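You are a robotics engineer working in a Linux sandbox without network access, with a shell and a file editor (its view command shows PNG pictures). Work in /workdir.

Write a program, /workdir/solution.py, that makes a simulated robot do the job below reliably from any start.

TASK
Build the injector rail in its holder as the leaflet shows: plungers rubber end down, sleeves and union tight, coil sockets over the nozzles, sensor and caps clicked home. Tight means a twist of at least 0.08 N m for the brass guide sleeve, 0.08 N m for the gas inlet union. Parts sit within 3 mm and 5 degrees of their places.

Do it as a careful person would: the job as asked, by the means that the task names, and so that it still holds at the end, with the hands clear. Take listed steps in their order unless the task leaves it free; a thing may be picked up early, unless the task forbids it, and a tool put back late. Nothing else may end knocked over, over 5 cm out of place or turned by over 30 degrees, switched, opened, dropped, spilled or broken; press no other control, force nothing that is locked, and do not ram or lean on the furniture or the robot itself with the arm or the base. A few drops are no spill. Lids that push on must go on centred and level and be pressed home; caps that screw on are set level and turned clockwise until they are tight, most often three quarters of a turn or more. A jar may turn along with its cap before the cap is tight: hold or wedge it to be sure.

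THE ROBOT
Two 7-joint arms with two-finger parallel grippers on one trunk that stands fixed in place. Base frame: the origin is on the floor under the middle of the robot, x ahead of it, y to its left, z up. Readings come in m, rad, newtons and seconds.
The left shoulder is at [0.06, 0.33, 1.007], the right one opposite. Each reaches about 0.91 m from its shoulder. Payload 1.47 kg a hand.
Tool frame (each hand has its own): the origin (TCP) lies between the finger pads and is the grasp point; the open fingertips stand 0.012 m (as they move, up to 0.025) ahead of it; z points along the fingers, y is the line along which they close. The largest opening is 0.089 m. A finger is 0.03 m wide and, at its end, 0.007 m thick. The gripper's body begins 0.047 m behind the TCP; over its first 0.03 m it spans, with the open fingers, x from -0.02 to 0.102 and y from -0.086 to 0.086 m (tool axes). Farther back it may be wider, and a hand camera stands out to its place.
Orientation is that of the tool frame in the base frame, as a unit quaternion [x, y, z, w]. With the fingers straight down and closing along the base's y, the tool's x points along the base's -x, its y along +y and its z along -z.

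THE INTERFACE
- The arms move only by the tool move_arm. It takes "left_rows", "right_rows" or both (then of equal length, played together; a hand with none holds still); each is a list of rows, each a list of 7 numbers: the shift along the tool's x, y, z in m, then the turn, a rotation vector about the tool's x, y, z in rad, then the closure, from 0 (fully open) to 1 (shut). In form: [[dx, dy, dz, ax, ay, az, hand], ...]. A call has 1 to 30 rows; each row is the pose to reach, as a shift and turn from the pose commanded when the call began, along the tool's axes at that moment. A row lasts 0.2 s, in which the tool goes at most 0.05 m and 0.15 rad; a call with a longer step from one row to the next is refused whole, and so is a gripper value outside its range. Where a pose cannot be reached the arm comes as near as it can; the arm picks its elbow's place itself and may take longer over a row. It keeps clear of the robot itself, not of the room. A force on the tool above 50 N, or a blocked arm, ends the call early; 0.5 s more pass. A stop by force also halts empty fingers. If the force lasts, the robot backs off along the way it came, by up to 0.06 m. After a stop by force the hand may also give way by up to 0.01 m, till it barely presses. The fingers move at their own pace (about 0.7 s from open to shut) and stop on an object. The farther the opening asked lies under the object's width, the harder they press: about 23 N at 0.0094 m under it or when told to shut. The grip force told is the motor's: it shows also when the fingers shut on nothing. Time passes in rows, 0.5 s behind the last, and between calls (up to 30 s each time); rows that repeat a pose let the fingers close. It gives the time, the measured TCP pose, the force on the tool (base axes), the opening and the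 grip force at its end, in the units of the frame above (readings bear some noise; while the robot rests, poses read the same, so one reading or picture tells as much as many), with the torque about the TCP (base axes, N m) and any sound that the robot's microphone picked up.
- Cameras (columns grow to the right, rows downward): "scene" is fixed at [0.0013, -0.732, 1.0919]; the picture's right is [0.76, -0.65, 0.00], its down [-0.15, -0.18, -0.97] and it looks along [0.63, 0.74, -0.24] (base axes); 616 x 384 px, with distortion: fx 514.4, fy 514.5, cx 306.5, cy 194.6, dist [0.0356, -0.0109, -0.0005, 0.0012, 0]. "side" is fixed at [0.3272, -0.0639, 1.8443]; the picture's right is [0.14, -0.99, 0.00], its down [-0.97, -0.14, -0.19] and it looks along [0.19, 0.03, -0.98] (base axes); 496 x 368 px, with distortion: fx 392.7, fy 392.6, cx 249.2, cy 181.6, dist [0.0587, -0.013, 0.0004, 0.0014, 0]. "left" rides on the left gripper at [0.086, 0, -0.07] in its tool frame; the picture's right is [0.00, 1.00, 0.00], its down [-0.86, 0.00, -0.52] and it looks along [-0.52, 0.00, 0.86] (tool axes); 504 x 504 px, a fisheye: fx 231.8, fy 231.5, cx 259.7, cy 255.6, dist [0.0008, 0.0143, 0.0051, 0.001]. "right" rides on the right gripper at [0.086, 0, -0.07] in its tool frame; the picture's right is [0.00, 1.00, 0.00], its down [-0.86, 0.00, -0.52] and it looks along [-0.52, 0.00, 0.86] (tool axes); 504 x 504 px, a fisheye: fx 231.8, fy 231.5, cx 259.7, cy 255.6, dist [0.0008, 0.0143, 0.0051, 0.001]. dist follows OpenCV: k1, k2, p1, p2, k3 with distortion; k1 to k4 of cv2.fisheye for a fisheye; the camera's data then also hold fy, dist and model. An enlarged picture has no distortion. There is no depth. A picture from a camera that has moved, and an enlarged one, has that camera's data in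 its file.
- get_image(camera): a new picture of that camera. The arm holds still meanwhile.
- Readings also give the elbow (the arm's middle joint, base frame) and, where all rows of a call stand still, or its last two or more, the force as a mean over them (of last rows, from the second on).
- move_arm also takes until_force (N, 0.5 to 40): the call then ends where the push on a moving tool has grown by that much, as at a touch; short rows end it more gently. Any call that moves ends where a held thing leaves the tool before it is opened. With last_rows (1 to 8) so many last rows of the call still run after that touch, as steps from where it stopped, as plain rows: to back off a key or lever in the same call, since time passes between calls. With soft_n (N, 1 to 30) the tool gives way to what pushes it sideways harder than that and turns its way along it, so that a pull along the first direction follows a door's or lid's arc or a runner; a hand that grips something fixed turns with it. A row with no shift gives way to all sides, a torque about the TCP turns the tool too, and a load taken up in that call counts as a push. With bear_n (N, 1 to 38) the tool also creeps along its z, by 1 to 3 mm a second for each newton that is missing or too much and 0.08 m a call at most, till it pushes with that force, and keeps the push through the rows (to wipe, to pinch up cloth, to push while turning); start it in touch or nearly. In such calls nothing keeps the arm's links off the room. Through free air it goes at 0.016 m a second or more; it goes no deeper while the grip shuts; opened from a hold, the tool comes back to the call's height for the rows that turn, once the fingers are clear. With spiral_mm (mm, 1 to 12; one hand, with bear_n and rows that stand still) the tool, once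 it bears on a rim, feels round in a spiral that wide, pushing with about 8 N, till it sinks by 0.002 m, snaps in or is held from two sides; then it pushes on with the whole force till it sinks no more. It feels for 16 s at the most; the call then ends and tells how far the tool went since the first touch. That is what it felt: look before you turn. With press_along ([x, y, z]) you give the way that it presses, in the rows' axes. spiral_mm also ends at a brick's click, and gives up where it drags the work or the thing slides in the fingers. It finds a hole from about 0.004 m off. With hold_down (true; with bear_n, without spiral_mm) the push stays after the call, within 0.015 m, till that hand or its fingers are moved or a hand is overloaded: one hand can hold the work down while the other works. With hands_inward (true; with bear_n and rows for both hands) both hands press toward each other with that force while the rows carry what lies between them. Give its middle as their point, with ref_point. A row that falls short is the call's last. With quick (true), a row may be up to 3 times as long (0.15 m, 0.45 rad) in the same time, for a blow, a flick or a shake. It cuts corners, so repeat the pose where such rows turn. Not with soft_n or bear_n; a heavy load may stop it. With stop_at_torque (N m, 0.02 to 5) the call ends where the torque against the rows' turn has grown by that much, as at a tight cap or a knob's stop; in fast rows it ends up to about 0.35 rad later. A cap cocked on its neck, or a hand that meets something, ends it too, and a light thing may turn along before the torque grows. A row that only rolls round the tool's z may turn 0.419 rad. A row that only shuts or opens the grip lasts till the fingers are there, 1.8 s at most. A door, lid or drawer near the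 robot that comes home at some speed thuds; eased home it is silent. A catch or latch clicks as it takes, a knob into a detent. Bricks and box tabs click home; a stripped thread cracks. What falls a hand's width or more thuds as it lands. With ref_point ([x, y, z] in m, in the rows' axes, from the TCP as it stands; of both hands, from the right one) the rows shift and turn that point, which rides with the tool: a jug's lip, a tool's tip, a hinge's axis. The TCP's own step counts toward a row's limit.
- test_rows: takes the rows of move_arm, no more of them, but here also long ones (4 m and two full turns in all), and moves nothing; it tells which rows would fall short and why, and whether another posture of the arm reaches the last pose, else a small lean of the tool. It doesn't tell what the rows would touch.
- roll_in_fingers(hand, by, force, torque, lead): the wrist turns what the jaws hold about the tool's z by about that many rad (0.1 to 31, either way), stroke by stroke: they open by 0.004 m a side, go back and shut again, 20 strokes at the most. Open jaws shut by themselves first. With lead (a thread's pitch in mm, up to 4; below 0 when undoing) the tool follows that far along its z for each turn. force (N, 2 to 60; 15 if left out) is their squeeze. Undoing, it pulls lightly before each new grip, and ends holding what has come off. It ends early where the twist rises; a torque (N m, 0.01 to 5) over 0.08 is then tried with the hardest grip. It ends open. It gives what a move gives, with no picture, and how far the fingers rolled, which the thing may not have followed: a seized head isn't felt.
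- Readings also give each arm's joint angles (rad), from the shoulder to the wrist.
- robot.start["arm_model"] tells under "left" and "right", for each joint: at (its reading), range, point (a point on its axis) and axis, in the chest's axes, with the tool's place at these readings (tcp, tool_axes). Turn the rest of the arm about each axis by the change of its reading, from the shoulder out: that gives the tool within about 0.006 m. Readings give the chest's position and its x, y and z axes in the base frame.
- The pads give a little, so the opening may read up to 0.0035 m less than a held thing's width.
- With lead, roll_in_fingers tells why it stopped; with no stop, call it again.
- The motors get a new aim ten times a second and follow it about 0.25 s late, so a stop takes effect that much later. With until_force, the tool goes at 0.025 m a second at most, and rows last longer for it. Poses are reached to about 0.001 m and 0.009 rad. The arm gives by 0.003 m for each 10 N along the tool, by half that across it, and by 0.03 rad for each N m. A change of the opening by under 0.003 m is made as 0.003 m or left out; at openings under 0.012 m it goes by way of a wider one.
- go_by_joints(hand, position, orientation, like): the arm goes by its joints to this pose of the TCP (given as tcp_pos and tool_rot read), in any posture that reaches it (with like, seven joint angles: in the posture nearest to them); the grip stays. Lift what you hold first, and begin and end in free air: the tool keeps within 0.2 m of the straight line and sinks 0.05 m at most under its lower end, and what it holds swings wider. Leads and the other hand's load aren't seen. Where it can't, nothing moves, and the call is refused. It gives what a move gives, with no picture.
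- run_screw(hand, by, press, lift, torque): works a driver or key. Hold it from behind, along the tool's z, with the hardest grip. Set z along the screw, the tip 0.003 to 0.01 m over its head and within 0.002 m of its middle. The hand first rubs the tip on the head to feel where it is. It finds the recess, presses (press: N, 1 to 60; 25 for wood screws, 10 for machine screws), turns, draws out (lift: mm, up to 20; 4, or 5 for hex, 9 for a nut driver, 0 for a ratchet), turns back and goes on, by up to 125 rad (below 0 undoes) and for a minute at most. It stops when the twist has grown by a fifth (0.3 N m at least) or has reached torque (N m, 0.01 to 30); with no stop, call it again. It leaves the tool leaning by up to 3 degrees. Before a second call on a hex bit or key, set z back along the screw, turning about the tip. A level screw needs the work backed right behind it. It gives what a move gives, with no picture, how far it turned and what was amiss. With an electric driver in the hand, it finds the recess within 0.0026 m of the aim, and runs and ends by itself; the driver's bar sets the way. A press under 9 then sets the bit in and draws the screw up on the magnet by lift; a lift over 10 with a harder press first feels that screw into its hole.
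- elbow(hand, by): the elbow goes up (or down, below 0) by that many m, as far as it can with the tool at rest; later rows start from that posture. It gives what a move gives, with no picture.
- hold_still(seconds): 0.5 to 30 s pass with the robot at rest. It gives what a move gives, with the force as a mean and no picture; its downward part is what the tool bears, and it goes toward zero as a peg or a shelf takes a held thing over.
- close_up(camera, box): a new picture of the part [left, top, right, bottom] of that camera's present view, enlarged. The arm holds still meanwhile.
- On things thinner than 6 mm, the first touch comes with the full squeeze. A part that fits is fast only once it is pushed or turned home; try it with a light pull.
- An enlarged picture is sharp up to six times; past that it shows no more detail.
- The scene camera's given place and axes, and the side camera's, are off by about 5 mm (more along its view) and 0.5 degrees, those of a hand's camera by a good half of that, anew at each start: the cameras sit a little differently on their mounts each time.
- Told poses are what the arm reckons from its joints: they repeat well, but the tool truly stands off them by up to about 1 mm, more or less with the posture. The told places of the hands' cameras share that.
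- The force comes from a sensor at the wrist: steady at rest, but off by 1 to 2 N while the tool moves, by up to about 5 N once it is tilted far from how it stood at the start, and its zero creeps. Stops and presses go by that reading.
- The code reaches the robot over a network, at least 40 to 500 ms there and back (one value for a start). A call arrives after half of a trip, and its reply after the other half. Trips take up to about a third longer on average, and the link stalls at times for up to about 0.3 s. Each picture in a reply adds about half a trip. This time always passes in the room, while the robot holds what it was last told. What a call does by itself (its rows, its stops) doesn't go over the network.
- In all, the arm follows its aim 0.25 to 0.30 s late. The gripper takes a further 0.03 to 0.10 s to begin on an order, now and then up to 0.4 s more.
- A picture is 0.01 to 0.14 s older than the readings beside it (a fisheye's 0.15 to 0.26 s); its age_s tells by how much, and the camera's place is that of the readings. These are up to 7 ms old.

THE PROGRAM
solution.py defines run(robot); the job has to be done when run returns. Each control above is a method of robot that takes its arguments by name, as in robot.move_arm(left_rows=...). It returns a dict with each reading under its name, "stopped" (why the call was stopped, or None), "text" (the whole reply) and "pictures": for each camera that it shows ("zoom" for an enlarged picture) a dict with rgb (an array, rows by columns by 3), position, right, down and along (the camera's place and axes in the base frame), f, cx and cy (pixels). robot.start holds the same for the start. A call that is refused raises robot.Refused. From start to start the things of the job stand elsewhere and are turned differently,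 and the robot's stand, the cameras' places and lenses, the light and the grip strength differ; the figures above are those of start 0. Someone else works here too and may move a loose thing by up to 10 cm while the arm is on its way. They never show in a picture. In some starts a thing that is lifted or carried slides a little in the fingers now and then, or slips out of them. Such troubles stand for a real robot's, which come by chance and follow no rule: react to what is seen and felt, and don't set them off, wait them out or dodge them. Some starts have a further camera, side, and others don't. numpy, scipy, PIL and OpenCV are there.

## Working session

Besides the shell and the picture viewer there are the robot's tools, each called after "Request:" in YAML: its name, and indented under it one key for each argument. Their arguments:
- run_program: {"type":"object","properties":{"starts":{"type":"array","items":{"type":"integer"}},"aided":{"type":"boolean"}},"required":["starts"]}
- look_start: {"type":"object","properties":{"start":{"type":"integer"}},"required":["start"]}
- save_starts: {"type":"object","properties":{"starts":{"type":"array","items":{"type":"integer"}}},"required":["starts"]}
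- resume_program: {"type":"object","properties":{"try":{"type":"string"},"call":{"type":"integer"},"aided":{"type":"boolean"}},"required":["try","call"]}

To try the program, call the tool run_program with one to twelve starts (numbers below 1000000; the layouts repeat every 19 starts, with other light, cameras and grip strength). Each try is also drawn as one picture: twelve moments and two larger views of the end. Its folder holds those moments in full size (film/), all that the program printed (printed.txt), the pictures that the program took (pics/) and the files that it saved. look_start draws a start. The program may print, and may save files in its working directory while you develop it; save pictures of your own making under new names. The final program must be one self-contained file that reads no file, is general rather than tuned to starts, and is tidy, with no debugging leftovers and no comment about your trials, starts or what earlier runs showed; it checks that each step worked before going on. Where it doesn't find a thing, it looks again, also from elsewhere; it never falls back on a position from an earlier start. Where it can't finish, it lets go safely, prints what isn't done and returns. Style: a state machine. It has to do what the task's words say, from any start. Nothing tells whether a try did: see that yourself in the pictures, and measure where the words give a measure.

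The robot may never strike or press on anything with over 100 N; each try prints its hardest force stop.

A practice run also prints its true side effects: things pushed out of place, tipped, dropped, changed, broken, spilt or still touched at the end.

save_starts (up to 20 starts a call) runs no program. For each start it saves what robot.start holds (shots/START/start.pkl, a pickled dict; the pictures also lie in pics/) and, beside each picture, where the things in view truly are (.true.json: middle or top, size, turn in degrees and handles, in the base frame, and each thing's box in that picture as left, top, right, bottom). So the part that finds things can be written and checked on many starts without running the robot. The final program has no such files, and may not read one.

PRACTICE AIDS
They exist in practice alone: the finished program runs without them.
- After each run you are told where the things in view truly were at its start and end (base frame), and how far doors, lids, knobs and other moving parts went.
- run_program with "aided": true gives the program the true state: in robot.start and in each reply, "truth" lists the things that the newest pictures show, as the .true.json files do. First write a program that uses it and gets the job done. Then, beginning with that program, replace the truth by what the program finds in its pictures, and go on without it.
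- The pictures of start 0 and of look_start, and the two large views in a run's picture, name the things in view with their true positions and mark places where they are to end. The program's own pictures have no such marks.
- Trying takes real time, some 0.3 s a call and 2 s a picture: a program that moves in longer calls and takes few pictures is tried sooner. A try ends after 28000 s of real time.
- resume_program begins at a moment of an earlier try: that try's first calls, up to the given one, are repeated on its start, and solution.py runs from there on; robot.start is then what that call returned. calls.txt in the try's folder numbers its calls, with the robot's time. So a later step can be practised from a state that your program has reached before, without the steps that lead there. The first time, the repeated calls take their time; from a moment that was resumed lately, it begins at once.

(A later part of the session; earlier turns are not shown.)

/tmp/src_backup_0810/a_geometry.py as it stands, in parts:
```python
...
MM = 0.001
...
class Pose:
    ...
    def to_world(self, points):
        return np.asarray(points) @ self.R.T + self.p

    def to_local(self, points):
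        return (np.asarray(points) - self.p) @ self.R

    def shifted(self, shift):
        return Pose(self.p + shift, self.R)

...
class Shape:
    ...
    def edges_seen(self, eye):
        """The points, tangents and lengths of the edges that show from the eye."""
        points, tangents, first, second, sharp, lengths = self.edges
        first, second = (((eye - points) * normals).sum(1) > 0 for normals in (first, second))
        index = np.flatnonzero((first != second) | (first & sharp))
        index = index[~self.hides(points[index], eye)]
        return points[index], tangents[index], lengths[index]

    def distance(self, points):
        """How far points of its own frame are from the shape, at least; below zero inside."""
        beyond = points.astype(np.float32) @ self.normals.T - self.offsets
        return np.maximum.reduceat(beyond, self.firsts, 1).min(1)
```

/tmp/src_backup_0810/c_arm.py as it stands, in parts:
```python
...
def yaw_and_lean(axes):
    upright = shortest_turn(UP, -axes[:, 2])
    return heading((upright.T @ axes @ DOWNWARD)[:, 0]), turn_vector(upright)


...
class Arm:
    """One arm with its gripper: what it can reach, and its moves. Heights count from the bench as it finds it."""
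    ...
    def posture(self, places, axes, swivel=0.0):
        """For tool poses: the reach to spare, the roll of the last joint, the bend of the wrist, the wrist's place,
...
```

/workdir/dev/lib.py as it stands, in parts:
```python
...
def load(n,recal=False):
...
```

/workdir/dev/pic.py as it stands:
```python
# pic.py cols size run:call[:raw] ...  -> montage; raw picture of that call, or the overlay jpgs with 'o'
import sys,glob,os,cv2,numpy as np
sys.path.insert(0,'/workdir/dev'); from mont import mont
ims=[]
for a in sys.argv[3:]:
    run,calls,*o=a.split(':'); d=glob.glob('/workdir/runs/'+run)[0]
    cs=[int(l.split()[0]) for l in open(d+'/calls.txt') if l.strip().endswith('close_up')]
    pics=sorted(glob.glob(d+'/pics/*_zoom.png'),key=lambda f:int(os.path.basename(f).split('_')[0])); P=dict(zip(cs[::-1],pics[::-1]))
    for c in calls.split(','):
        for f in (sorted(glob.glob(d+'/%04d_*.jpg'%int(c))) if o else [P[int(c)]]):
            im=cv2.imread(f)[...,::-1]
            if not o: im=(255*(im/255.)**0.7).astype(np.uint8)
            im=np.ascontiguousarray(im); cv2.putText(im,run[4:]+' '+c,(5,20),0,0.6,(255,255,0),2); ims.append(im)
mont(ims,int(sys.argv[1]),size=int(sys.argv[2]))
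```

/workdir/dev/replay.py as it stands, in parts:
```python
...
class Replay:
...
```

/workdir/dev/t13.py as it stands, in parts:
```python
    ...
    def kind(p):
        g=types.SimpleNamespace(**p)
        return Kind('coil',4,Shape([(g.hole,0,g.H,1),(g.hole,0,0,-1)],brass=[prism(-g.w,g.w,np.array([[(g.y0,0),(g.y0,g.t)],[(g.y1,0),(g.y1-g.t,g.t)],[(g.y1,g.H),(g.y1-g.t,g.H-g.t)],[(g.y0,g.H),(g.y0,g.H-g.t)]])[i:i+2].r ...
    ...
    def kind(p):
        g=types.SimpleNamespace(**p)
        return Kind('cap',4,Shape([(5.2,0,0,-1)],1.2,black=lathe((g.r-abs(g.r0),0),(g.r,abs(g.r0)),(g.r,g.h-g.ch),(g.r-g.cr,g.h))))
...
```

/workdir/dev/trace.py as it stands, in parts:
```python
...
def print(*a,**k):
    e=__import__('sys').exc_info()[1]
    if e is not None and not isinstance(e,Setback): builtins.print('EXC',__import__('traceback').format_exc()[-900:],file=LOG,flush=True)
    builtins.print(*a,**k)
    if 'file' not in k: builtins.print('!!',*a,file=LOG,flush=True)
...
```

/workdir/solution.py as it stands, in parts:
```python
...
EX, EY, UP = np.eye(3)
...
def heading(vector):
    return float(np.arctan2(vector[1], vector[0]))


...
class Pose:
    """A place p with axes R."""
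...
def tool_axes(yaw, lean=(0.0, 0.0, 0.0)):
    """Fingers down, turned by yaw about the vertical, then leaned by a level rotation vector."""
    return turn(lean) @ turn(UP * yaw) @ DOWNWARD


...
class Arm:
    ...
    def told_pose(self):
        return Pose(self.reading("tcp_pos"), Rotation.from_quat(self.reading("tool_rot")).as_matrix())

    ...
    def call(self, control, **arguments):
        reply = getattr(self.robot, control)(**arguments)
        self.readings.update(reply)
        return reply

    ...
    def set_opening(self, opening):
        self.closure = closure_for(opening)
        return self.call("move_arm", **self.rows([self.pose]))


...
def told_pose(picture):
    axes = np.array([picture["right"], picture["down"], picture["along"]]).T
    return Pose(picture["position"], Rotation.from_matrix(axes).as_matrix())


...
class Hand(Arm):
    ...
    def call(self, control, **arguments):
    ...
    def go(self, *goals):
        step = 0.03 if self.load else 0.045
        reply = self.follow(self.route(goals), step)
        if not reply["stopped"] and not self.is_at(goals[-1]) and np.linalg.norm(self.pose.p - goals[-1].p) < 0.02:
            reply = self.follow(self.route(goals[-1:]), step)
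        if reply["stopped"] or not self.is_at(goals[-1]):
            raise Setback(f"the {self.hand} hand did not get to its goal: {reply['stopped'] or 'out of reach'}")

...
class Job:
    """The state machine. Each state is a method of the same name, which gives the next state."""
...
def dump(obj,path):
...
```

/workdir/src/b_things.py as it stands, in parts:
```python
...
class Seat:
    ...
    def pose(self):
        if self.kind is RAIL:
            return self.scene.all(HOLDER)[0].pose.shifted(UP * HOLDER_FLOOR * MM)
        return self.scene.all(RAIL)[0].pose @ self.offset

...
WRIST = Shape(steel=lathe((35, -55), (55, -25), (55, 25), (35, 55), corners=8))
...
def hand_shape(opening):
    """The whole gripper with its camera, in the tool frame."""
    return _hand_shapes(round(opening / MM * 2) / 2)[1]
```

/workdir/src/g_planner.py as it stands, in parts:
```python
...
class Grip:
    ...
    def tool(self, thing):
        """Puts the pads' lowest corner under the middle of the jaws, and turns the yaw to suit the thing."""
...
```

```bash
cd /workdir && grep -E "^(580|582) " runs/032_start66/calls.log | cut -c1-700; grep -E "^(665|667) " runs/032_start68/calls.log | cut -c1-700; python dev/pic.py 2 480 032_start66:581,587 032_start68:666,672 && echo ok
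```

```text
580 move_arm {'left_rows': 9} | time: 1303.5 ; left_tcp_pos: [0.7098, 0.0312, 0.8037] ; left_tool_rot: [0.709, 0.705, -0.002, 0.0] ; left_wrist_force: [-0.4, 0.7, -0.1] ; left_mean force: [-0.08, 0.46, -0.34] ; left_wrist_torque: [-0.11, -0.07, 0.01] ; left_width: 0.0276 ; left_finger_force: 0.0 ; left_joint angles: [0.279, 1.192, 0.422, 0.696, -0.4, 1.309, 2.119] ; left_elbow: [0.3332, 0.2299, 1.071] ; right_tcp_pos: [0.3002, -0.5199, 1.0601] ; right_tool_rot: [0.605, 0.796, 0.001, 0.0] ; right_wrist_force: [0.1, 0.5, -0.3] ; right_mean force: [0.1, 0.48, -0.25] ; right_wrist_torque: [-0.07, 0.02, 0.01] ; right_width: 0.0357 ; right_finger_force: 0.0 ; right_joint angles: [-0.611, -0.592, -
582 move_arm {'left_rows': 10, 'until_force': 6} | time: 1306.2 ; left_tcp_pos: [0.7111, 0.0311, 0.7763] ; left_tool_rot: [0.706, 0.708, -0.004, -0.001] ; left_wrist_force: [-0.6, 0.1, 0.7] ; left_wrist_torque: [-0.04, -0.06, 0.01] ; left_width: 0.0276 ; left_finger_force: 0.6 ; left_joint angles: [0.286, 1.239, 0.405, 0.684, -0.394, 1.274, 2.122] ; left_elbow: [0.3351, 0.2279, 1.057] ; right_tcp_pos: [0.3001, -0.52, 1.0601] ; right_tool_rot: [0.605, 0.796, 0.001, 0.0] ; right_wrist_force: [0.1, 0.5, -0.1] ; right_wrist_torque: [-0.07, 0.02, 0.01] ; right_width: 0.0357 ; right_finger_force: 0.0 ; right_joint angles: [-0.611, -0.592, -0.044, 2.307, -0.023, 1.426, -2.487] ; right_elbow: [-0.04
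665 move_arm {'left_rows': 7} | time: 1418.7 ; left_tcp_pos: [0.6223, 0.2175, 0.8036] ; left_tool_rot: [0.924, 0.383, 0.0, 0.001] ; left_wrist_force: [0.3, 0.3, -0.3] ; left_mean force: [0.8, 0.18, -0.94] ; left_wrist_torque: [-0.04, 0.03, -0.01] ; left_width: 0.0269 ; left_finger_force: 0.1 ; left_joint angles: [-0.126, 0.576, 0.368, 1.785, -0.267, 0.829, 1.155] ; left_elbow: [0.261, 0.3359, 1.2259] ; right_tcp_pos: [0.2998, -0.5197, 1.0608] ; right_tool_rot: [0.605, 0.796, -0.001, 0.0] ; right_wrist_force: [0.2, 0.1, -0.2] ; right_mean force: [0.25, 0.11, -0.11] ; right_wrist_torque: [0.04, 0.04, 0.0] ; right_width: 0.0564 ; right_finger_force: 0.0 ; right_joint angles: [-0.611, -0.593, -0
667 move_arm {'left_rows': 10, 'until_force': 6} | time: 1421.2 ; left_tcp_pos: [0.6223, 0.2163, 0.7757] ; left_tool_rot: [0.924, 0.383, 0.0, 0.002] ; left_wrist_force: [-0.3, 0.8, 0.5] ; left_wrist_torque: [-0.11, -0.04, -0.02] ; left_width: 0.0269 ; left_finger_force: 0.0 ; left_joint angles: [-0.129, 0.63, 0.372, 1.792, -0.307, 0.773, 1.182] ; left_elbow: [0.2731, 0.3389, 1.2151] ; right_tcp_pos: [0.2998, -0.5196, 1.0608] ; right_tool_rot: [0.605, 0.796, -0.001, 0.0] ; right_wrist_force: [0.3, 0.1, 0.0] ; right_wrist_torque: [0.05, 0.05, 0.0] ; right_width: 0.0564 ; right_finger_force: 0.0 ; right_joint angles: [-0.611, -0.593, -0.042, 2.306, -0.024, 1.429, -2.485] ; right_elbow: [-0.0401
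ok
```

View /workdir/pics/t.png

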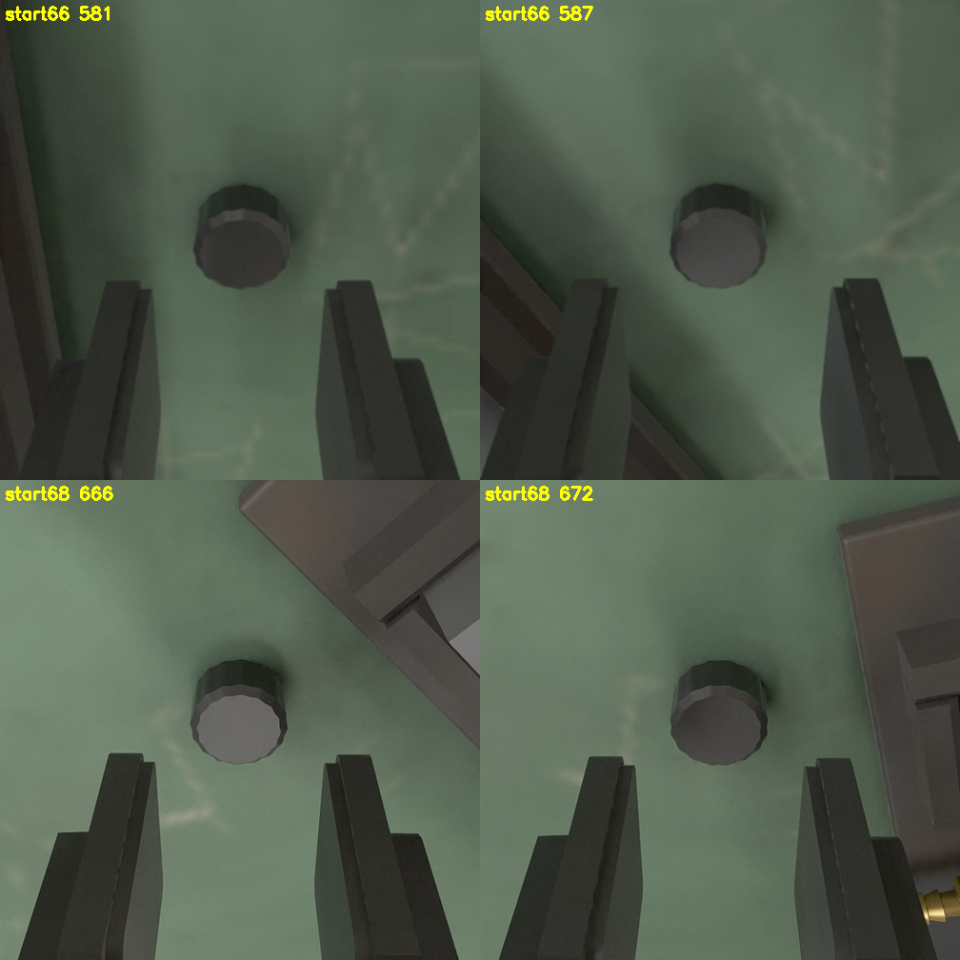

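```bash
cd /workdir && grep -E "^582 " runs/032_start66/calls.log | grep -o "stopped.*" | cut -c1-400; grep -E "^667 " runs/032_start68/calls.log | grep -o "stopped.*"| cut -c1-400; cat > /tmp/q.py <<'E'
exec(open('/workdir/dev/lib.py').read())
for run,ck,c in (('032_start66',584,582),('032_start68',669,667)):
    R=Replay(run,ck); job=R.job; h=job.hand; h.readings.update(R.replies[c]); S=job.scene
    T=h.pose; print(T.p, np.degrees(yaw_and_lean(T.R)[0]), job.transfer.grip.tool(job.transfer.thing).p)
    for t in S.things:
        P=T.to_local(t.pose.to_world(t.shape.cloud)); d=hand_shape(h.width).distance(P); i=d.argmin()
        if d[i]<0.012: print('  ',t.kind.name,t.middle,d[i]/MM,P[i]/MM)
E
python /tmp/q.py
```

```text
stopped in row 9 (left hand): the force on the tool changed by as much as was asked; the commanded pose now lies on the row's line, as far along as the tool got
stopped in row 8 (left hand): the force on the tool changed by as much as was asked; the commanded pose now lies on the row's line, as far along as the tool got
[0.71 0.03 0.04] -89.83791869503706 [0.71 0.03 0.03]
   coil [0.63 0.07 0.06] 8.808068 [ 25.81 -63.57 -36.53]
   coil [0.63 0.03 0.06] 4.9808135 [-11.55 -61.06 -37.37]
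   cap [0.71 0.03 0.01] 3.7868748 [-0.37 -9.96 26.65]
[0.62 0.22 0.04] -134.971774702365 [0.62 0.22 0.03]
   holder [0.69 0.1  0.01] 4.7732196 [18.78 24.52 27.08]
   rail [0.69 0.1  0.02] 11.04727 [26.96 38.15 -2.86]
   coil [0.68 0.16 0.06] 2.3813655 [ -6.64  57.93 -38.04]
   cap [0.62 0.22 0.01] 3.0405278 [  0.11 -10.46  27.7 ]
   sensor [0.69 0.2  0.05] 10.331118 [ 27.09  48.49 -15.52]
```

```bash
cd /workdir && cat src/[a-y]_*.py > solution.py && cat >> solution.py <<'E'

import pickle
def run(robot):
    job=Job(robot); h=job.hands[1]; P=robot.start['pictures']['scene']; C=told_pose(P); out=[]
    p=C.p+C.axis*0.55; p[2]=1.03; p=p-UP*0.74
    yaw=heading(C.R[:,0])+np.pi/2
    for y,ops in ((yaw,(89,60,42,27,15,0)),(yaw-np.pi/2,(27,)),(yaw+np.pi/2,(27,))):
        h.go(Pose(p,tool_axes(y)))
        for o in ops:
            h.set_opening(o*MM); h.call('hold_still',seconds=0.5)
            q=C.to_local(h.told_pose().p+UP*0.05); u=q[:2]/q[2]*P['f']+(P['cx'],P['cy'])
            r=robot.close_up(camera='scene',box=[int(u[0]-105),max(0,int(u[1]-95)),int(u[0]+105),int(u[1]+95)])
            T=h.told_pose(); out.append((r['pictures']['zoom'],T.p,T.R,h.width))
    pickle.dump(out,open('grip.pkl','wb'))
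E
```

```text
(no output)
```

Request:
run_program:
  starts: [0]

```text
start 0: the program ran to its end; ended at 53 s after 30 calls; force stops 0; side effects: none; picture: runs/034_start0/film.png
truly, at the start (base frame, m): injector rail middle [0.556, -0.151, 0.755], turned 10.0 degrees; injector plunger middle [0.583, 0.321, 0.758], turned 164.0 degrees; injector coil middle [0.654, 0.348, 0.755], turned 4.0 degrees; injector plunger middle [0.753, 0.324, 0.768], turned -93.0 degrees; injector coil middle [0.539, 0.23, 0.755], turned 92.0 degrees; injector plunger middle [0.751, 0.288, 0.768], turned -93.0 degrees; injector coil middle [0.744, -0.369, 0.755], turned -18.0 degrees; injector plunger middle [0.653, 0.231, 0.758], turned 112.0 degrees; injector coil middle [0.49, -0.288, 0.755], turned 179.0 degrees; brass guide sleeve middle [0.742, -0.242, 0.75], turned 157.0 degrees; coil retaining cap middle [0.456, 0.183, 0.746], turned -43.0 degrees; brass guide sleeve middle [0.532, -0.231, 0.75], turned -177.0 degrees; coil retaining cap middle [0.611, 0.035, 0.746], turned -103.0 degrees; brass guide sleeve middle [0.646, -0.354, 0.75], turned 20.0 degrees; coil retaining cap middle [0.534, 0.089, 0.746], turned 132.0 degrees; brass guide sleeve middle [0.815, -0.146, 0.75], turned 180.0 degrees
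truly, at the end (base frame, m): injector rail middle [0.556, -0.151, 0.755], turned 10.0 degrees; injector plunger middle [0.583, 0.321, 0.758], turned 164.0 degrees; injector coil middle [0.654, 0.348, 0.755], turned 4.0 degrees; injector plunger middle [0.753, 0.324, 0.768], turned -93.0 degrees; injector coil middle [0.539, 0.23, 0.755], turned 92.0 degrees; injector plunger middle [0.751, 0.288, 0.768], turned -93.0 degrees; injector coil middle [0.744, -0.369, 0.755], turned -18.0 degrees; injector plunger middle [0.653, 0.231, 0.758], turned 112.0 degrees; injector coil middle [0.49, -0.288, 0.755], turned 179.0 degrees; brass guide sleeve middle [0.742, -0.242, 0.75], turned 157.0 degrees; coil retaining cap middle [0.456, 0.183, 0.746], turned -43.0 degrees; brass guide sleeve middle [0.532, -0.231, 0.75], turned -177.0 degrees; coil retaining cap middle [0.611, 0.035, 0.746], turned -103.0 degrees; brass guide sleeve middle [0.646, -0.354, 0.75], turned 20.0 degrees; coil retaining cap middle [0.534, 0.089, 0.746], turned 132.0 degrees; brass guide sleeve middle [0.815, -0.146, 0.75], turned 180.0 degrees
```

```bash
cd /workdir && cat > dev/t17.py <<'E'
# the gripper seen by the scene camera, rectified into the tool frame, with the model's outline
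exec(open('/workdir/dev/lib.py').read())
D=pickle.load(open('/workdir/runs/034_start0/grip.pkl','rb')); ims=[]
sh=np.array(eval(sys.argv[2]) if len(sys.argv)>2 else (0,0,0))*MM
for i in eval(sys.argv[1]):
    pic,p,R,w=D[i]; T=Pose(p,R); C=told_pose(pic).shifted(sh); k=4
    a=1 if i<6 else 0
    U,Z=np.meshgrid(np.arange(-110*k,110*k)/k,np.arange(-130*k,40*k)/k); L=np.zeros(U.shape+(3,)); L[...,a]=U; L[...,2]=Z
    q=C.to_local(T.to_world(L*MM)); uv=(q[...,:2]/q[...,2:]*pic['f']+(pic['cx'],pic['cy'])).astype(np.float32)
    im=cv2.remap((255*(pic['rgb']/255.)**0.55).astype(np.uint8),uv,None,cv2.INTER_CUBIC)
    eye=T.to_local(C.p)
    P=hand_shape(w).edges_seen(eye)[0]; P=eye+(P-eye)*(eye[1-a]/(eye[1-a]-P[:,1-a]))[:,None]
    for x in P/MM: cv2.circle(im,(int((x[a]+110)*k),int((x[2]+130)*k)),1,(255,0,255),-1)
    for u in range(-100,101,20):
        cv2.putText(im,str(u),((u+110)*k-10,670),0,0.4,(255,255,0))
        for z in range(-120,40,20): cv2.drawMarker(im,((u+110)*k,(z+130)*k),(255,255,0),0,7); cv2.putText(im,str(z),(2,(z+130)*k),0,0.4,(255,255,0))
    cv2.putText(im,'w %.1f'%(w/MM),(40,20),0,0.7,(0,255,255),2); ims.append(im)
    
cv2.imwrite('/workdir/pics/t.png',np.vstack([np.hstack(ims[j:j+2]) for j in range(0,len(ims),2)])[...,::-1])
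E
python dev/t17.py "0,2,3,5" && echo ok
```

```text
ok
```

View /workdir/pics/t.png

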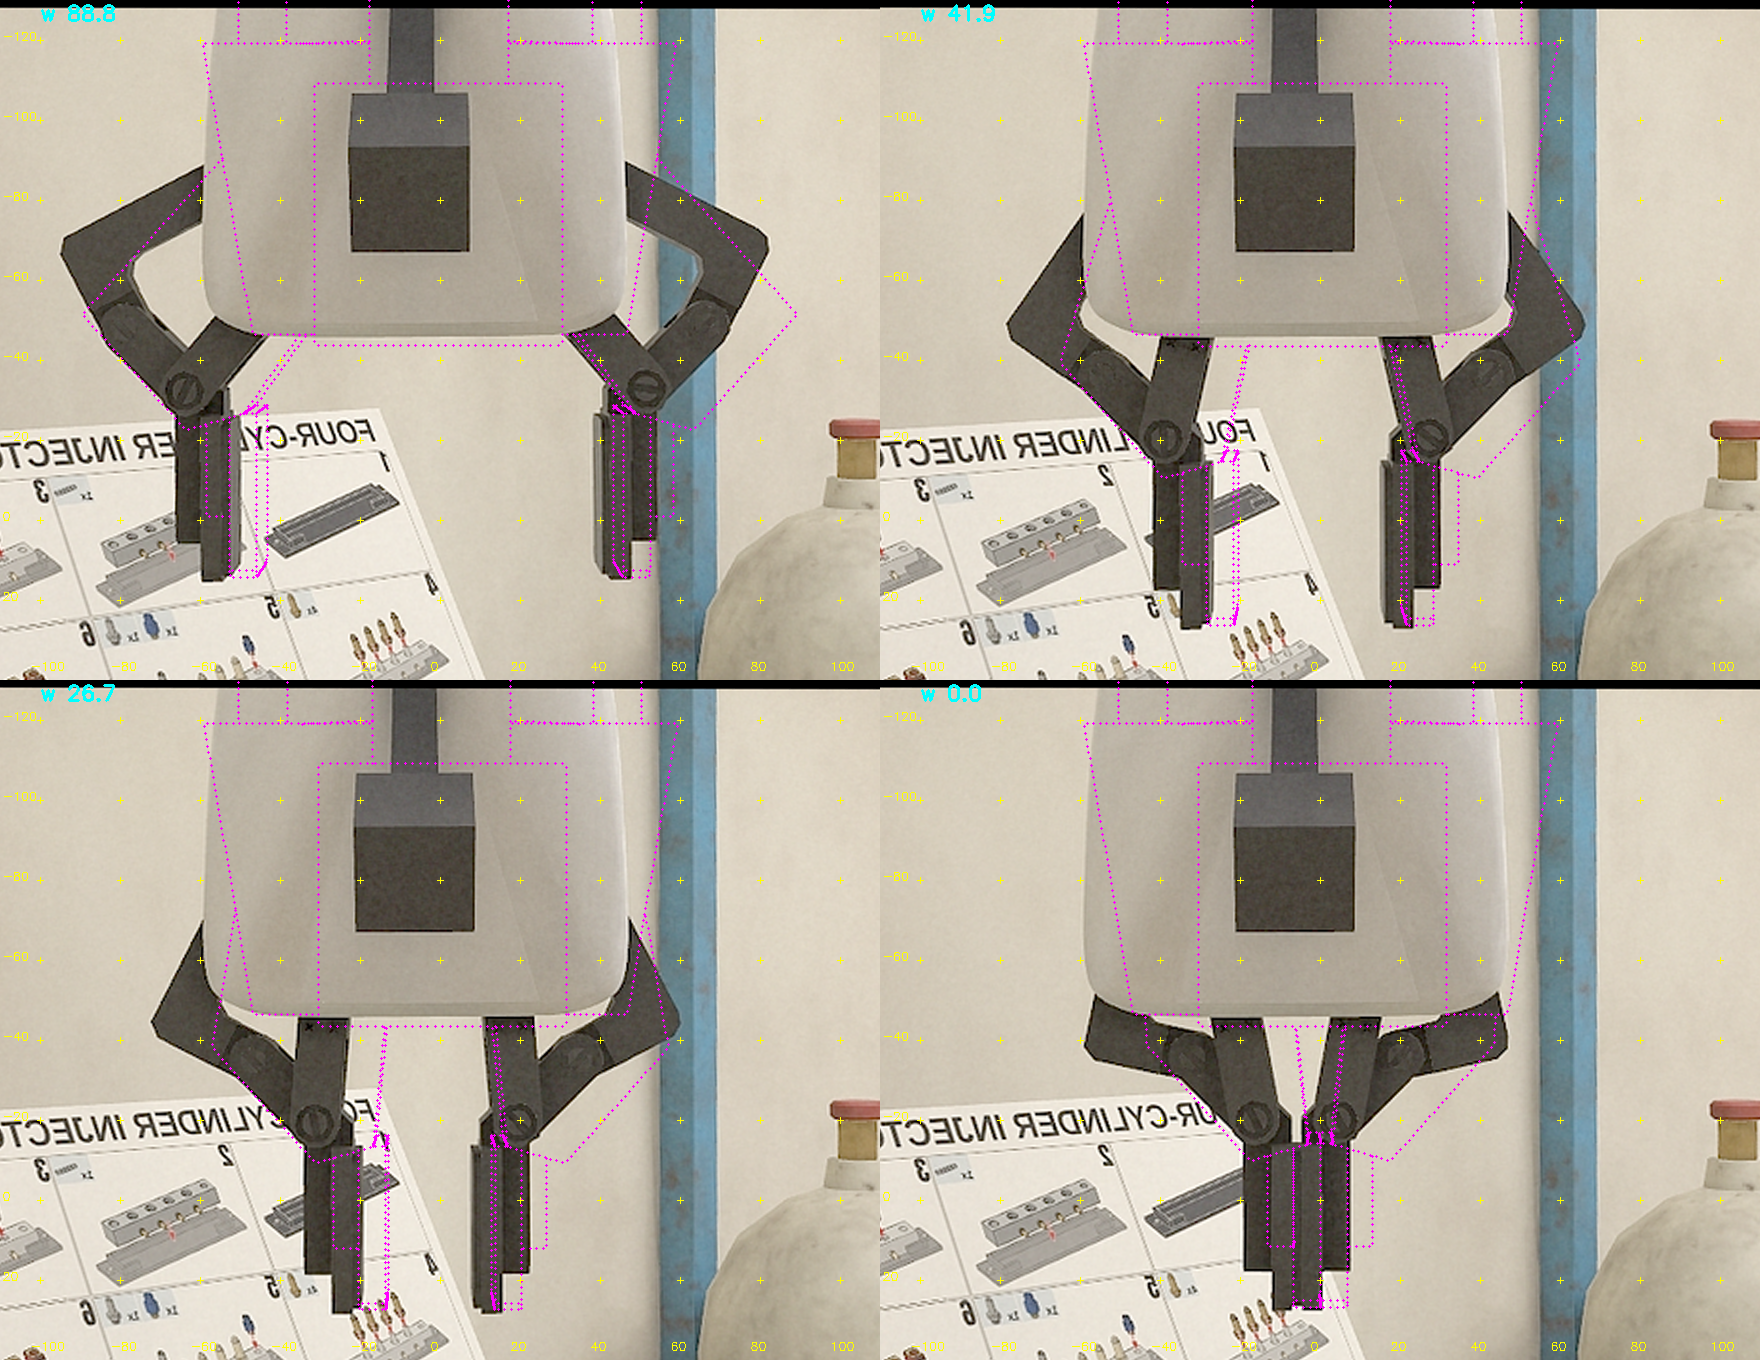

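```bash
cd /workdir && python dev/t17.py "1,4,6,7" "(4.6,-3.9,0)" && echo ok
```

```text
ok
```

View /workdir/pics/t.png

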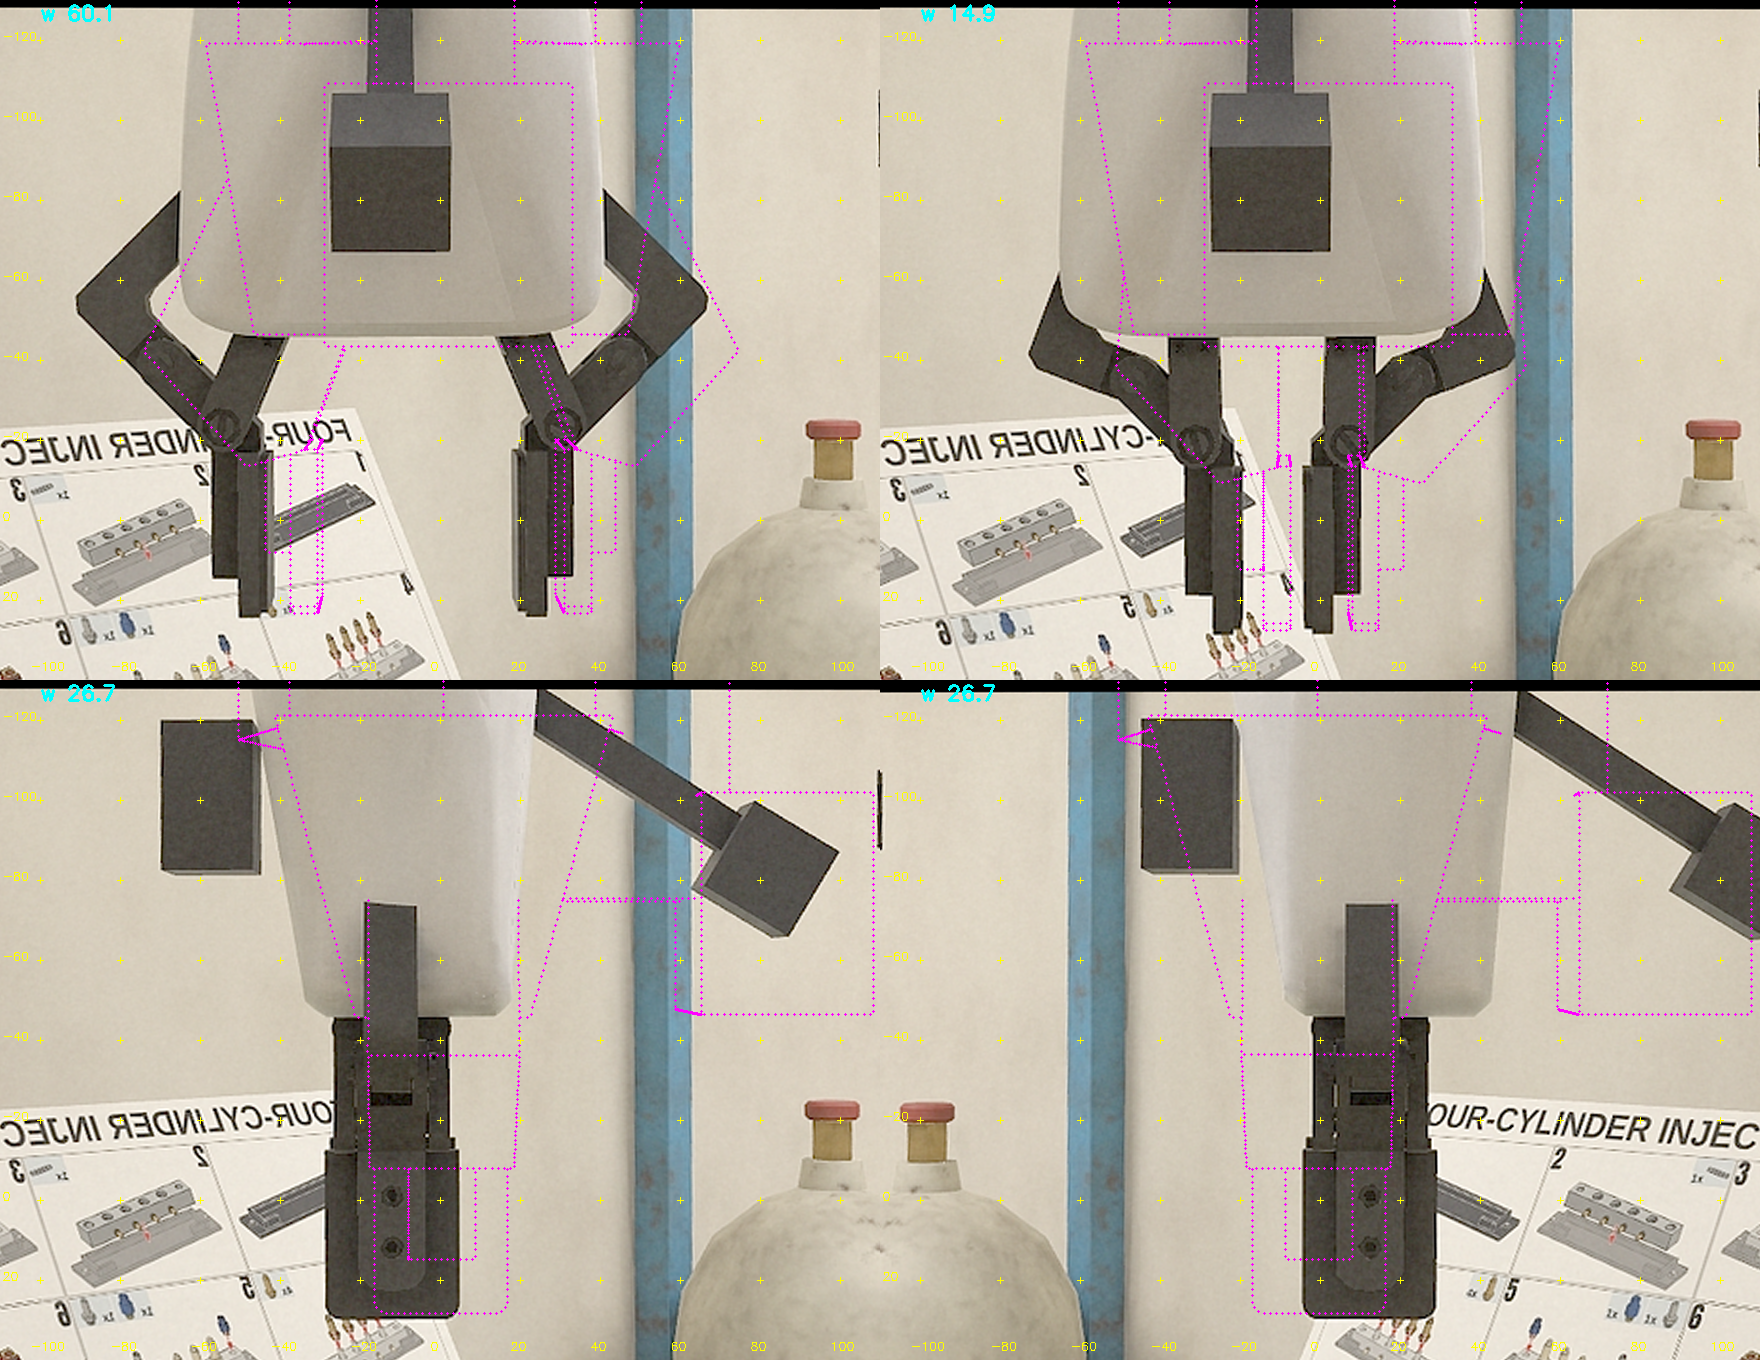

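```bash
cd /workdir && for r in runs/032_start6[1-4]; do awk '/^APPROACH/{c=($0~/-> coil/); if(c) print $1,$8,$(NF-10),$(NF-9),$(NF-8),$(NF-1),$NF} /^FASTEN/{f=1;next} /^VERIFY/{f=0; v=1; next} c&&f{print} c&&v&&/measure coil/{print; v=0}' $r/trace.txt | sed -E 's/ +/ /g' | cut -c1-150; echo; done | head -80
cat src/[a-y]_*.py > solution.py && cat >> solution.py <<'E'

import pickle
def run(robot):
    job=Job(robot); h=job.hands[1]; P=robot.start['pictures']['scene']; C=told_pose(P); out=[]
    p=C.p+C.axis*0.55; p[2]=0.90; p=p-UP*0.74
    yaw=heading(C.R[:,0])+np.pi/2
    h.set_opening(27*MM)
    for y in (yaw,yaw+np.pi/2,yaw+np.pi,yaw+1.5*np.pi):
        h.go(Pose(p,tool_axes(y)))
        q=C.to_local(h.told_pose().p+UP*0.11); u=q[:2]/q[2]*P['f']+(P['cx'],P['cy'])
        r=robot.close_up(camera='scene',box=[int(u[0]-150),max(0,int(u[1]-170)),int(u[0]+150),min(383,int(u[1]+150))])
        T=h.told_pose(); out.append((r['pictures']['zoom'],T.p,T.R,h.width))
    pickle.dump(out,open('grip.pkl','wb'))
E
```

```text
APPROACH coil 0 right jaws coil C
 measure coil share 0.91 n 1 first 0.91 d [-1.59 0.74 0.31] [-0.01 -0.01 0.01]
 514 move_arm {} w35.6 [-0.7 0.2 0.4] 
 515 move_arm {} w35.6 [-0.7 0.3 0.4] 
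 measure coil share 0.91 n 1 first 0.91 d [-0.51 0.16 0.75] [-0.12 -0.17 0.28]
APPROACH coil 0 right jaws coil D
 534 move_arm {} w35.2 [-0.4 -2.2 -0.3] 
 535 move_arm {} w35.6 [-0.6 0.4 0.2] 
 measure coil share 0.93 n 1 first 0.93 d [-0.6 -0.01 1.86] [-0.06 -0.2 0.31]
APPROACH coil 0 right jaws coil B
 553 move_arm {} w35.2 [0.1 2.3 0. ] 
 554 move_arm {} w35.6 [-0.3 -0.1 0.4] 
 measure coil share 0.92 n 1 first 0.92 d [-0.31 0.74 1.28] [ 0. -0.18 0.96]
APPROACH coil 0 left jaws coil A
 576 move_arm {} w35.2 [-0.2 2.7 0.3] 
 577 move_arm {} w35.6 [-0.1 0.2 0.4] 
 measure coil share 0.92 n 1 first 0.92 d [-0.02 -0.09 1.82] [ 0.06 -0.16 0.09]

APPROACH coil 0 left jaws coil D
 measure coil share 0.91 n 1 first 0.91 d [-0.53 0.03 0.01] [-0.01 0.01 0.1 ]
 430 move_arm {} w35.5 [-1.4 0.3 -1.6] 
 431 move_arm {} w35.5 [-1.1 -0.1 -1.3] 
 measure coil share 0.90 n 1 first 0.90 d [ 0.07 -0.04 1.38] [ 0. -0.4 -0.29]
APPROACH coil 0 left jaws coil A
 450 move_arm {} w35.5 [-0.8 0.3 -1.4] 
 451 move_arm {} w35.5 [-1.1 0.2 -1.5] 
 measure coil share 0.87 n 1 first 0.87 d [-0.89 -0.41 1.53] [-0.02 -0.41 0.08]
APPROACH coil 0 right jaws coil C
 472 move_arm {} w35.2 [ 0.1 2.2 -0.4] 
 473 move_arm {} w35.5 [-0.1 -0.3 0.2] 
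 measure coil share 0.93 n 1 first 0.93 d [-0.73 0.65 1. ] [-0.03 -0.07 -0.16]
APPROACH coil 0 left jaws coil B
 509 move_arm {} w34.4 [-1.7 0.3 -1.2] 
 510 move_arm {} w35.5 [-1.3 0.1 -1.8] 
 measure coil share 0.91 n 1 first 0.91 d [-0.42 -0.41 0.67] [ 0.01 -0.21 0.17]
APPROACH coil 0 left jaws coil C
 measure coil share 0.86 n 1 first 0.86 d [0.88 0.13 0.33] [-0.02 -0.02 0.07]
 627 move_arm {} w49.2 [-2.4 0.2 -1.8] 
 628 move_arm {} w49.2 [-1.8 0.1 -1.5] 
 measure coil share 0.83 n 1 first 0.83 d [ 0.88 -0.37 0.7 ] [-0.16 0.26 -0.24]

APPROACH coil 0 left jaws coil A
 measure coil share 0.91 n 1 first 0.91 d [0.06 0.06 0.45] [-0.01 -0. 0.28]
 399 move_arm {} w35.7 [-0.1 0.1 0.1] 
 400 move_arm {} w35.7 [-0.1 0.3 0. ] 
 measure coil share 0.91 n 1 first 0.91 d [-0.64 0.41 1.25] [-0.08 -0.15 -0.3 ]
APPROACH coil 0 left jaws coil D
 417 move_arm {} w35.7 [-0.1 -0.2 0. ] 
 418 move_arm {} w35.7 [-0.2 0.2 0.3] 
 measure coil share 0.90 n 1 first 0.90 d [-0.4 0.17 1.22] [0.03 0.15 0.01]
APPROACH coil 0 left jaws coil B
 436 move_arm {} w35.3 [-0.2 -2.4 0.6] 
 437 move_arm {} w35.7 [-0.1 0. 0.1] 
 measure coil share 0.89 n 1 first 0.89 d [-0.76 0.08 0.83] [-0.03 -0.23 -0.22]
APPROACH coil 0 left jaws coil C
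 454 move_arm {} w35.3 [ 0.5 0.4 -0.1] 
 455 move_arm {} w35.7 [0. 0.1 0. ] 
 measure coil share 0.90 n 1 first 0.90 d [0.2 0.07 0.01] [ 0.04 0.09 -0.12]

APPROACH coil 0 right jaws coil D
 measure coil share 0.88 n 1 first 0.88 d [-1.07 0.88 0.05] [ 0.01 -0.03 0.3 ]
 418 move_arm {} w35.6 [-0.3 0. -0.5] 
 419 move_arm {} w35.6 [ 0. 0.1 -0.5] 
 measure coil share 0.87 n 1 first 0.87 d [-0.93 0.1 1.64] [-0.18 -0.1 -0.47]
APPROACH coil 0 left jaws coil A
 438 move_arm {} w35.6 [-0.1 1.2 1.8] 
 439 move_arm {} w35.6 [-0.5 1.1 1.5] 
 measure coil share 0.92 n 1 first 0.92 d [-0.29 -0.2 1.71] [-0.16 -0.1 0.01]
APPROACH coil 0 left jaws coil C
 456 move_arm {} w35.3 [-1. 3.8 1.9] 
 457 move_arm {} w35.6 [-0.2 1.5 2. ] 
 measure coil share 0.89 n 1 first 0.89 d [-0.23 -0.11 0.62] [ 0.05 0.01 -0.07]
APPROACH coil 0 left jaws coil B
 493 move_arm {} w34.6 [ 1.5 -0.6 1. ] 
 494 move_arm {} w35.6 [-0.2 1.4 1.6] 
 measure coil share 0.91 n 1 first 0.91 d [-0.26 -1.09 0.81] [-0.15 0.07 0.37]
APPROACH coil 0 left jaws coil A
 measure coil share 0.85 n 1 first 0.85 d [-0.21 0.14 0.29] [-0.01 0.01 0.42]
 594 move_arm {} w49.3 [-0.3 1.4 1.9] 
 595 move_arm {} w49.3 [-0.4 1.9 1.8] 
```

Request:
run_program:
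  starts: [0]

```text
start 0: the program ran to its end; ended at 26 s after 10 calls; force stops 0; side effects: none; picture: runs/035_start0/film.png
truly, at the start (base frame, m): injector rail middle [0.556, -0.151, 0.755], turned 10.0 degrees; injector plunger middle [0.583, 0.321, 0.758], turned 164.0 degrees; injector coil middle [0.654, 0.348, 0.755], turned 4.0 degrees; injector plunger middle [0.753, 0.324, 0.768], turned -93.0 degrees; injector coil middle [0.539, 0.23, 0.755], turned 92.0 degrees; injector plunger middle [0.751, 0.288, 0.768], turned -93.0 degrees; injector coil middle [0.744, -0.369, 0.755], turned -18.0 degrees; injector plunger middle [0.653, 0.231, 0.758], turned 112.0 degrees; injector coil middle [0.49, -0.288, 0.755], turned 179.0 degrees; brass guide sleeve middle [0.742, -0.242, 0.75], turned 157.0 degrees; coil retaining cap middle [0.456, 0.183, 0.746], turned -43.0 degrees; brass guide sleeve middle [0.532, -0.231, 0.75], turned -177.0 degrees; coil retaining cap middle [0.611, 0.035, 0.746], turned -103.0 degrees; brass guide sleeve middle [0.646, -0.354, 0.75], turned 20.0 degrees; coil retaining cap middle [0.534, 0.089, 0.746], turned 132.0 degrees; brass guide sleeve middle [0.815, -0.146, 0.75], turned 180.0 degrees
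truly, at the end (base frame, m): injector rail middle [0.556, -0.151, 0.755], turned 10.0 degrees; injector plunger middle [0.583, 0.321, 0.758], turned 164.0 degrees; injector coil middle [0.654, 0.348, 0.755], turned 4.0 degrees; injector plunger middle [0.753, 0.324, 0.768], turned -93.0 degrees; injector coil middle [0.539, 0.23, 0.755], turned 92.0 degrees; injector plunger middle [0.751, 0.288, 0.768], turned -93.0 degrees; injector coil middle [0.744, -0.369, 0.755], turned -18.0 degrees; injector plunger middle [0.653, 0.231, 0.758], turned 112.0 degrees; injector coil middle [0.49, -0.288, 0.755], turned 179.0 degrees; brass guide sleeve middle [0.742, -0.242, 0.75], turned 157.0 degrees; coil retaining cap middle [0.456, 0.183, 0.746], turned -43.0 degrees; brass guide sleeve middle [0.532, -0.231, 0.75], turned -177.0 degrees; coil retaining cap middle [0.611, 0.035, 0.746], turned -103.0 degrees; brass guide sleeve middle [0.646, -0.354, 0.75], turned 20.0 degrees; coil retaining cap middle [0.534, 0.089, 0.746], turned 132.0 degrees; brass guide sleeve middle [0.815, -0.146, 0.75], turned 180.0 degrees
```

```bash
cd /workdir && cat > dev/t18.py <<'E'
exec(open('/workdir/dev/lib.py').read())
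D=pickle.load(open('/workdir/runs/035_start0/grip.pkl','rb')); ims=[]
st=pickle.load(open('/workdir/shots/0/start.pkl','rb'))
class R: start=st
arm=Arm(R,'right',st)
for i in range(4):
    pic,p,Rm,w=D[i]; T=Pose(p,Rm); C=told_pose(pic).shifted(np.array([-4.6,3.9,0])*MM); k=2.5
    a=1-i%2
    U,Z=np.meshgrid(np.arange(-150*k,150*k)/k,np.arange(-300*k,40*k)/k); L=np.zeros(U.shape+(3,)); L[...,a]=U; L[...,2]=Z
    q=C.to_local(T.to_world(L*MM)); uv=(q[...,:2]/q[...,2:]*pic['f']+(pic['cx'],pic['cy'])).astype(np.float32)
    im=cv2.remap((255*(pic['rgb']/255.)**0.55).astype(np.uint8),uv,None,cv2.INTER_CUBIC)
    eye=T.to_local(C.p); W=Pose(arm.posture(p-UP*0.74,Rm)[3]+UP*0.74)
    P=np.vstack([hand_shape(w).edges_seen(eye)[0],T.to_local(W.to_world(WRIST.edges_seen(W.to_local(C.p))[0]))]); P=eye+(P-eye)*(eye[1-a]/(eye[1-a]-P[:,1-a]))[:,None]
    for x in P/MM: cv2.circle(im,(int((x[a]+150)*k),int((x[2]+300)*k)),1,(255,0,255),-1)
    for u in range(-120,121,40):
        cv2.putText(im,str(u),(int((u+150)*k)-10,840),0,0.4,(255,255,0))
        for z in range(-280,40,40): cv2.drawMarker(im,(int((u+150)*k),int((z+300)*k)),(255,255,0),0,7); cv2.putText(im,str(z),(2,int((z+300)*k)),0,0.4,(255,255,0))
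    ims.append(im)
cv2.imwrite('/workdir/pics/t.png',np.vstack([np.hstack(ims[j:j+2]) for j in range(0,len(ims),2)])[...,::-1])
E
python dev/t18.py && echo ok
```

```text
ok
```

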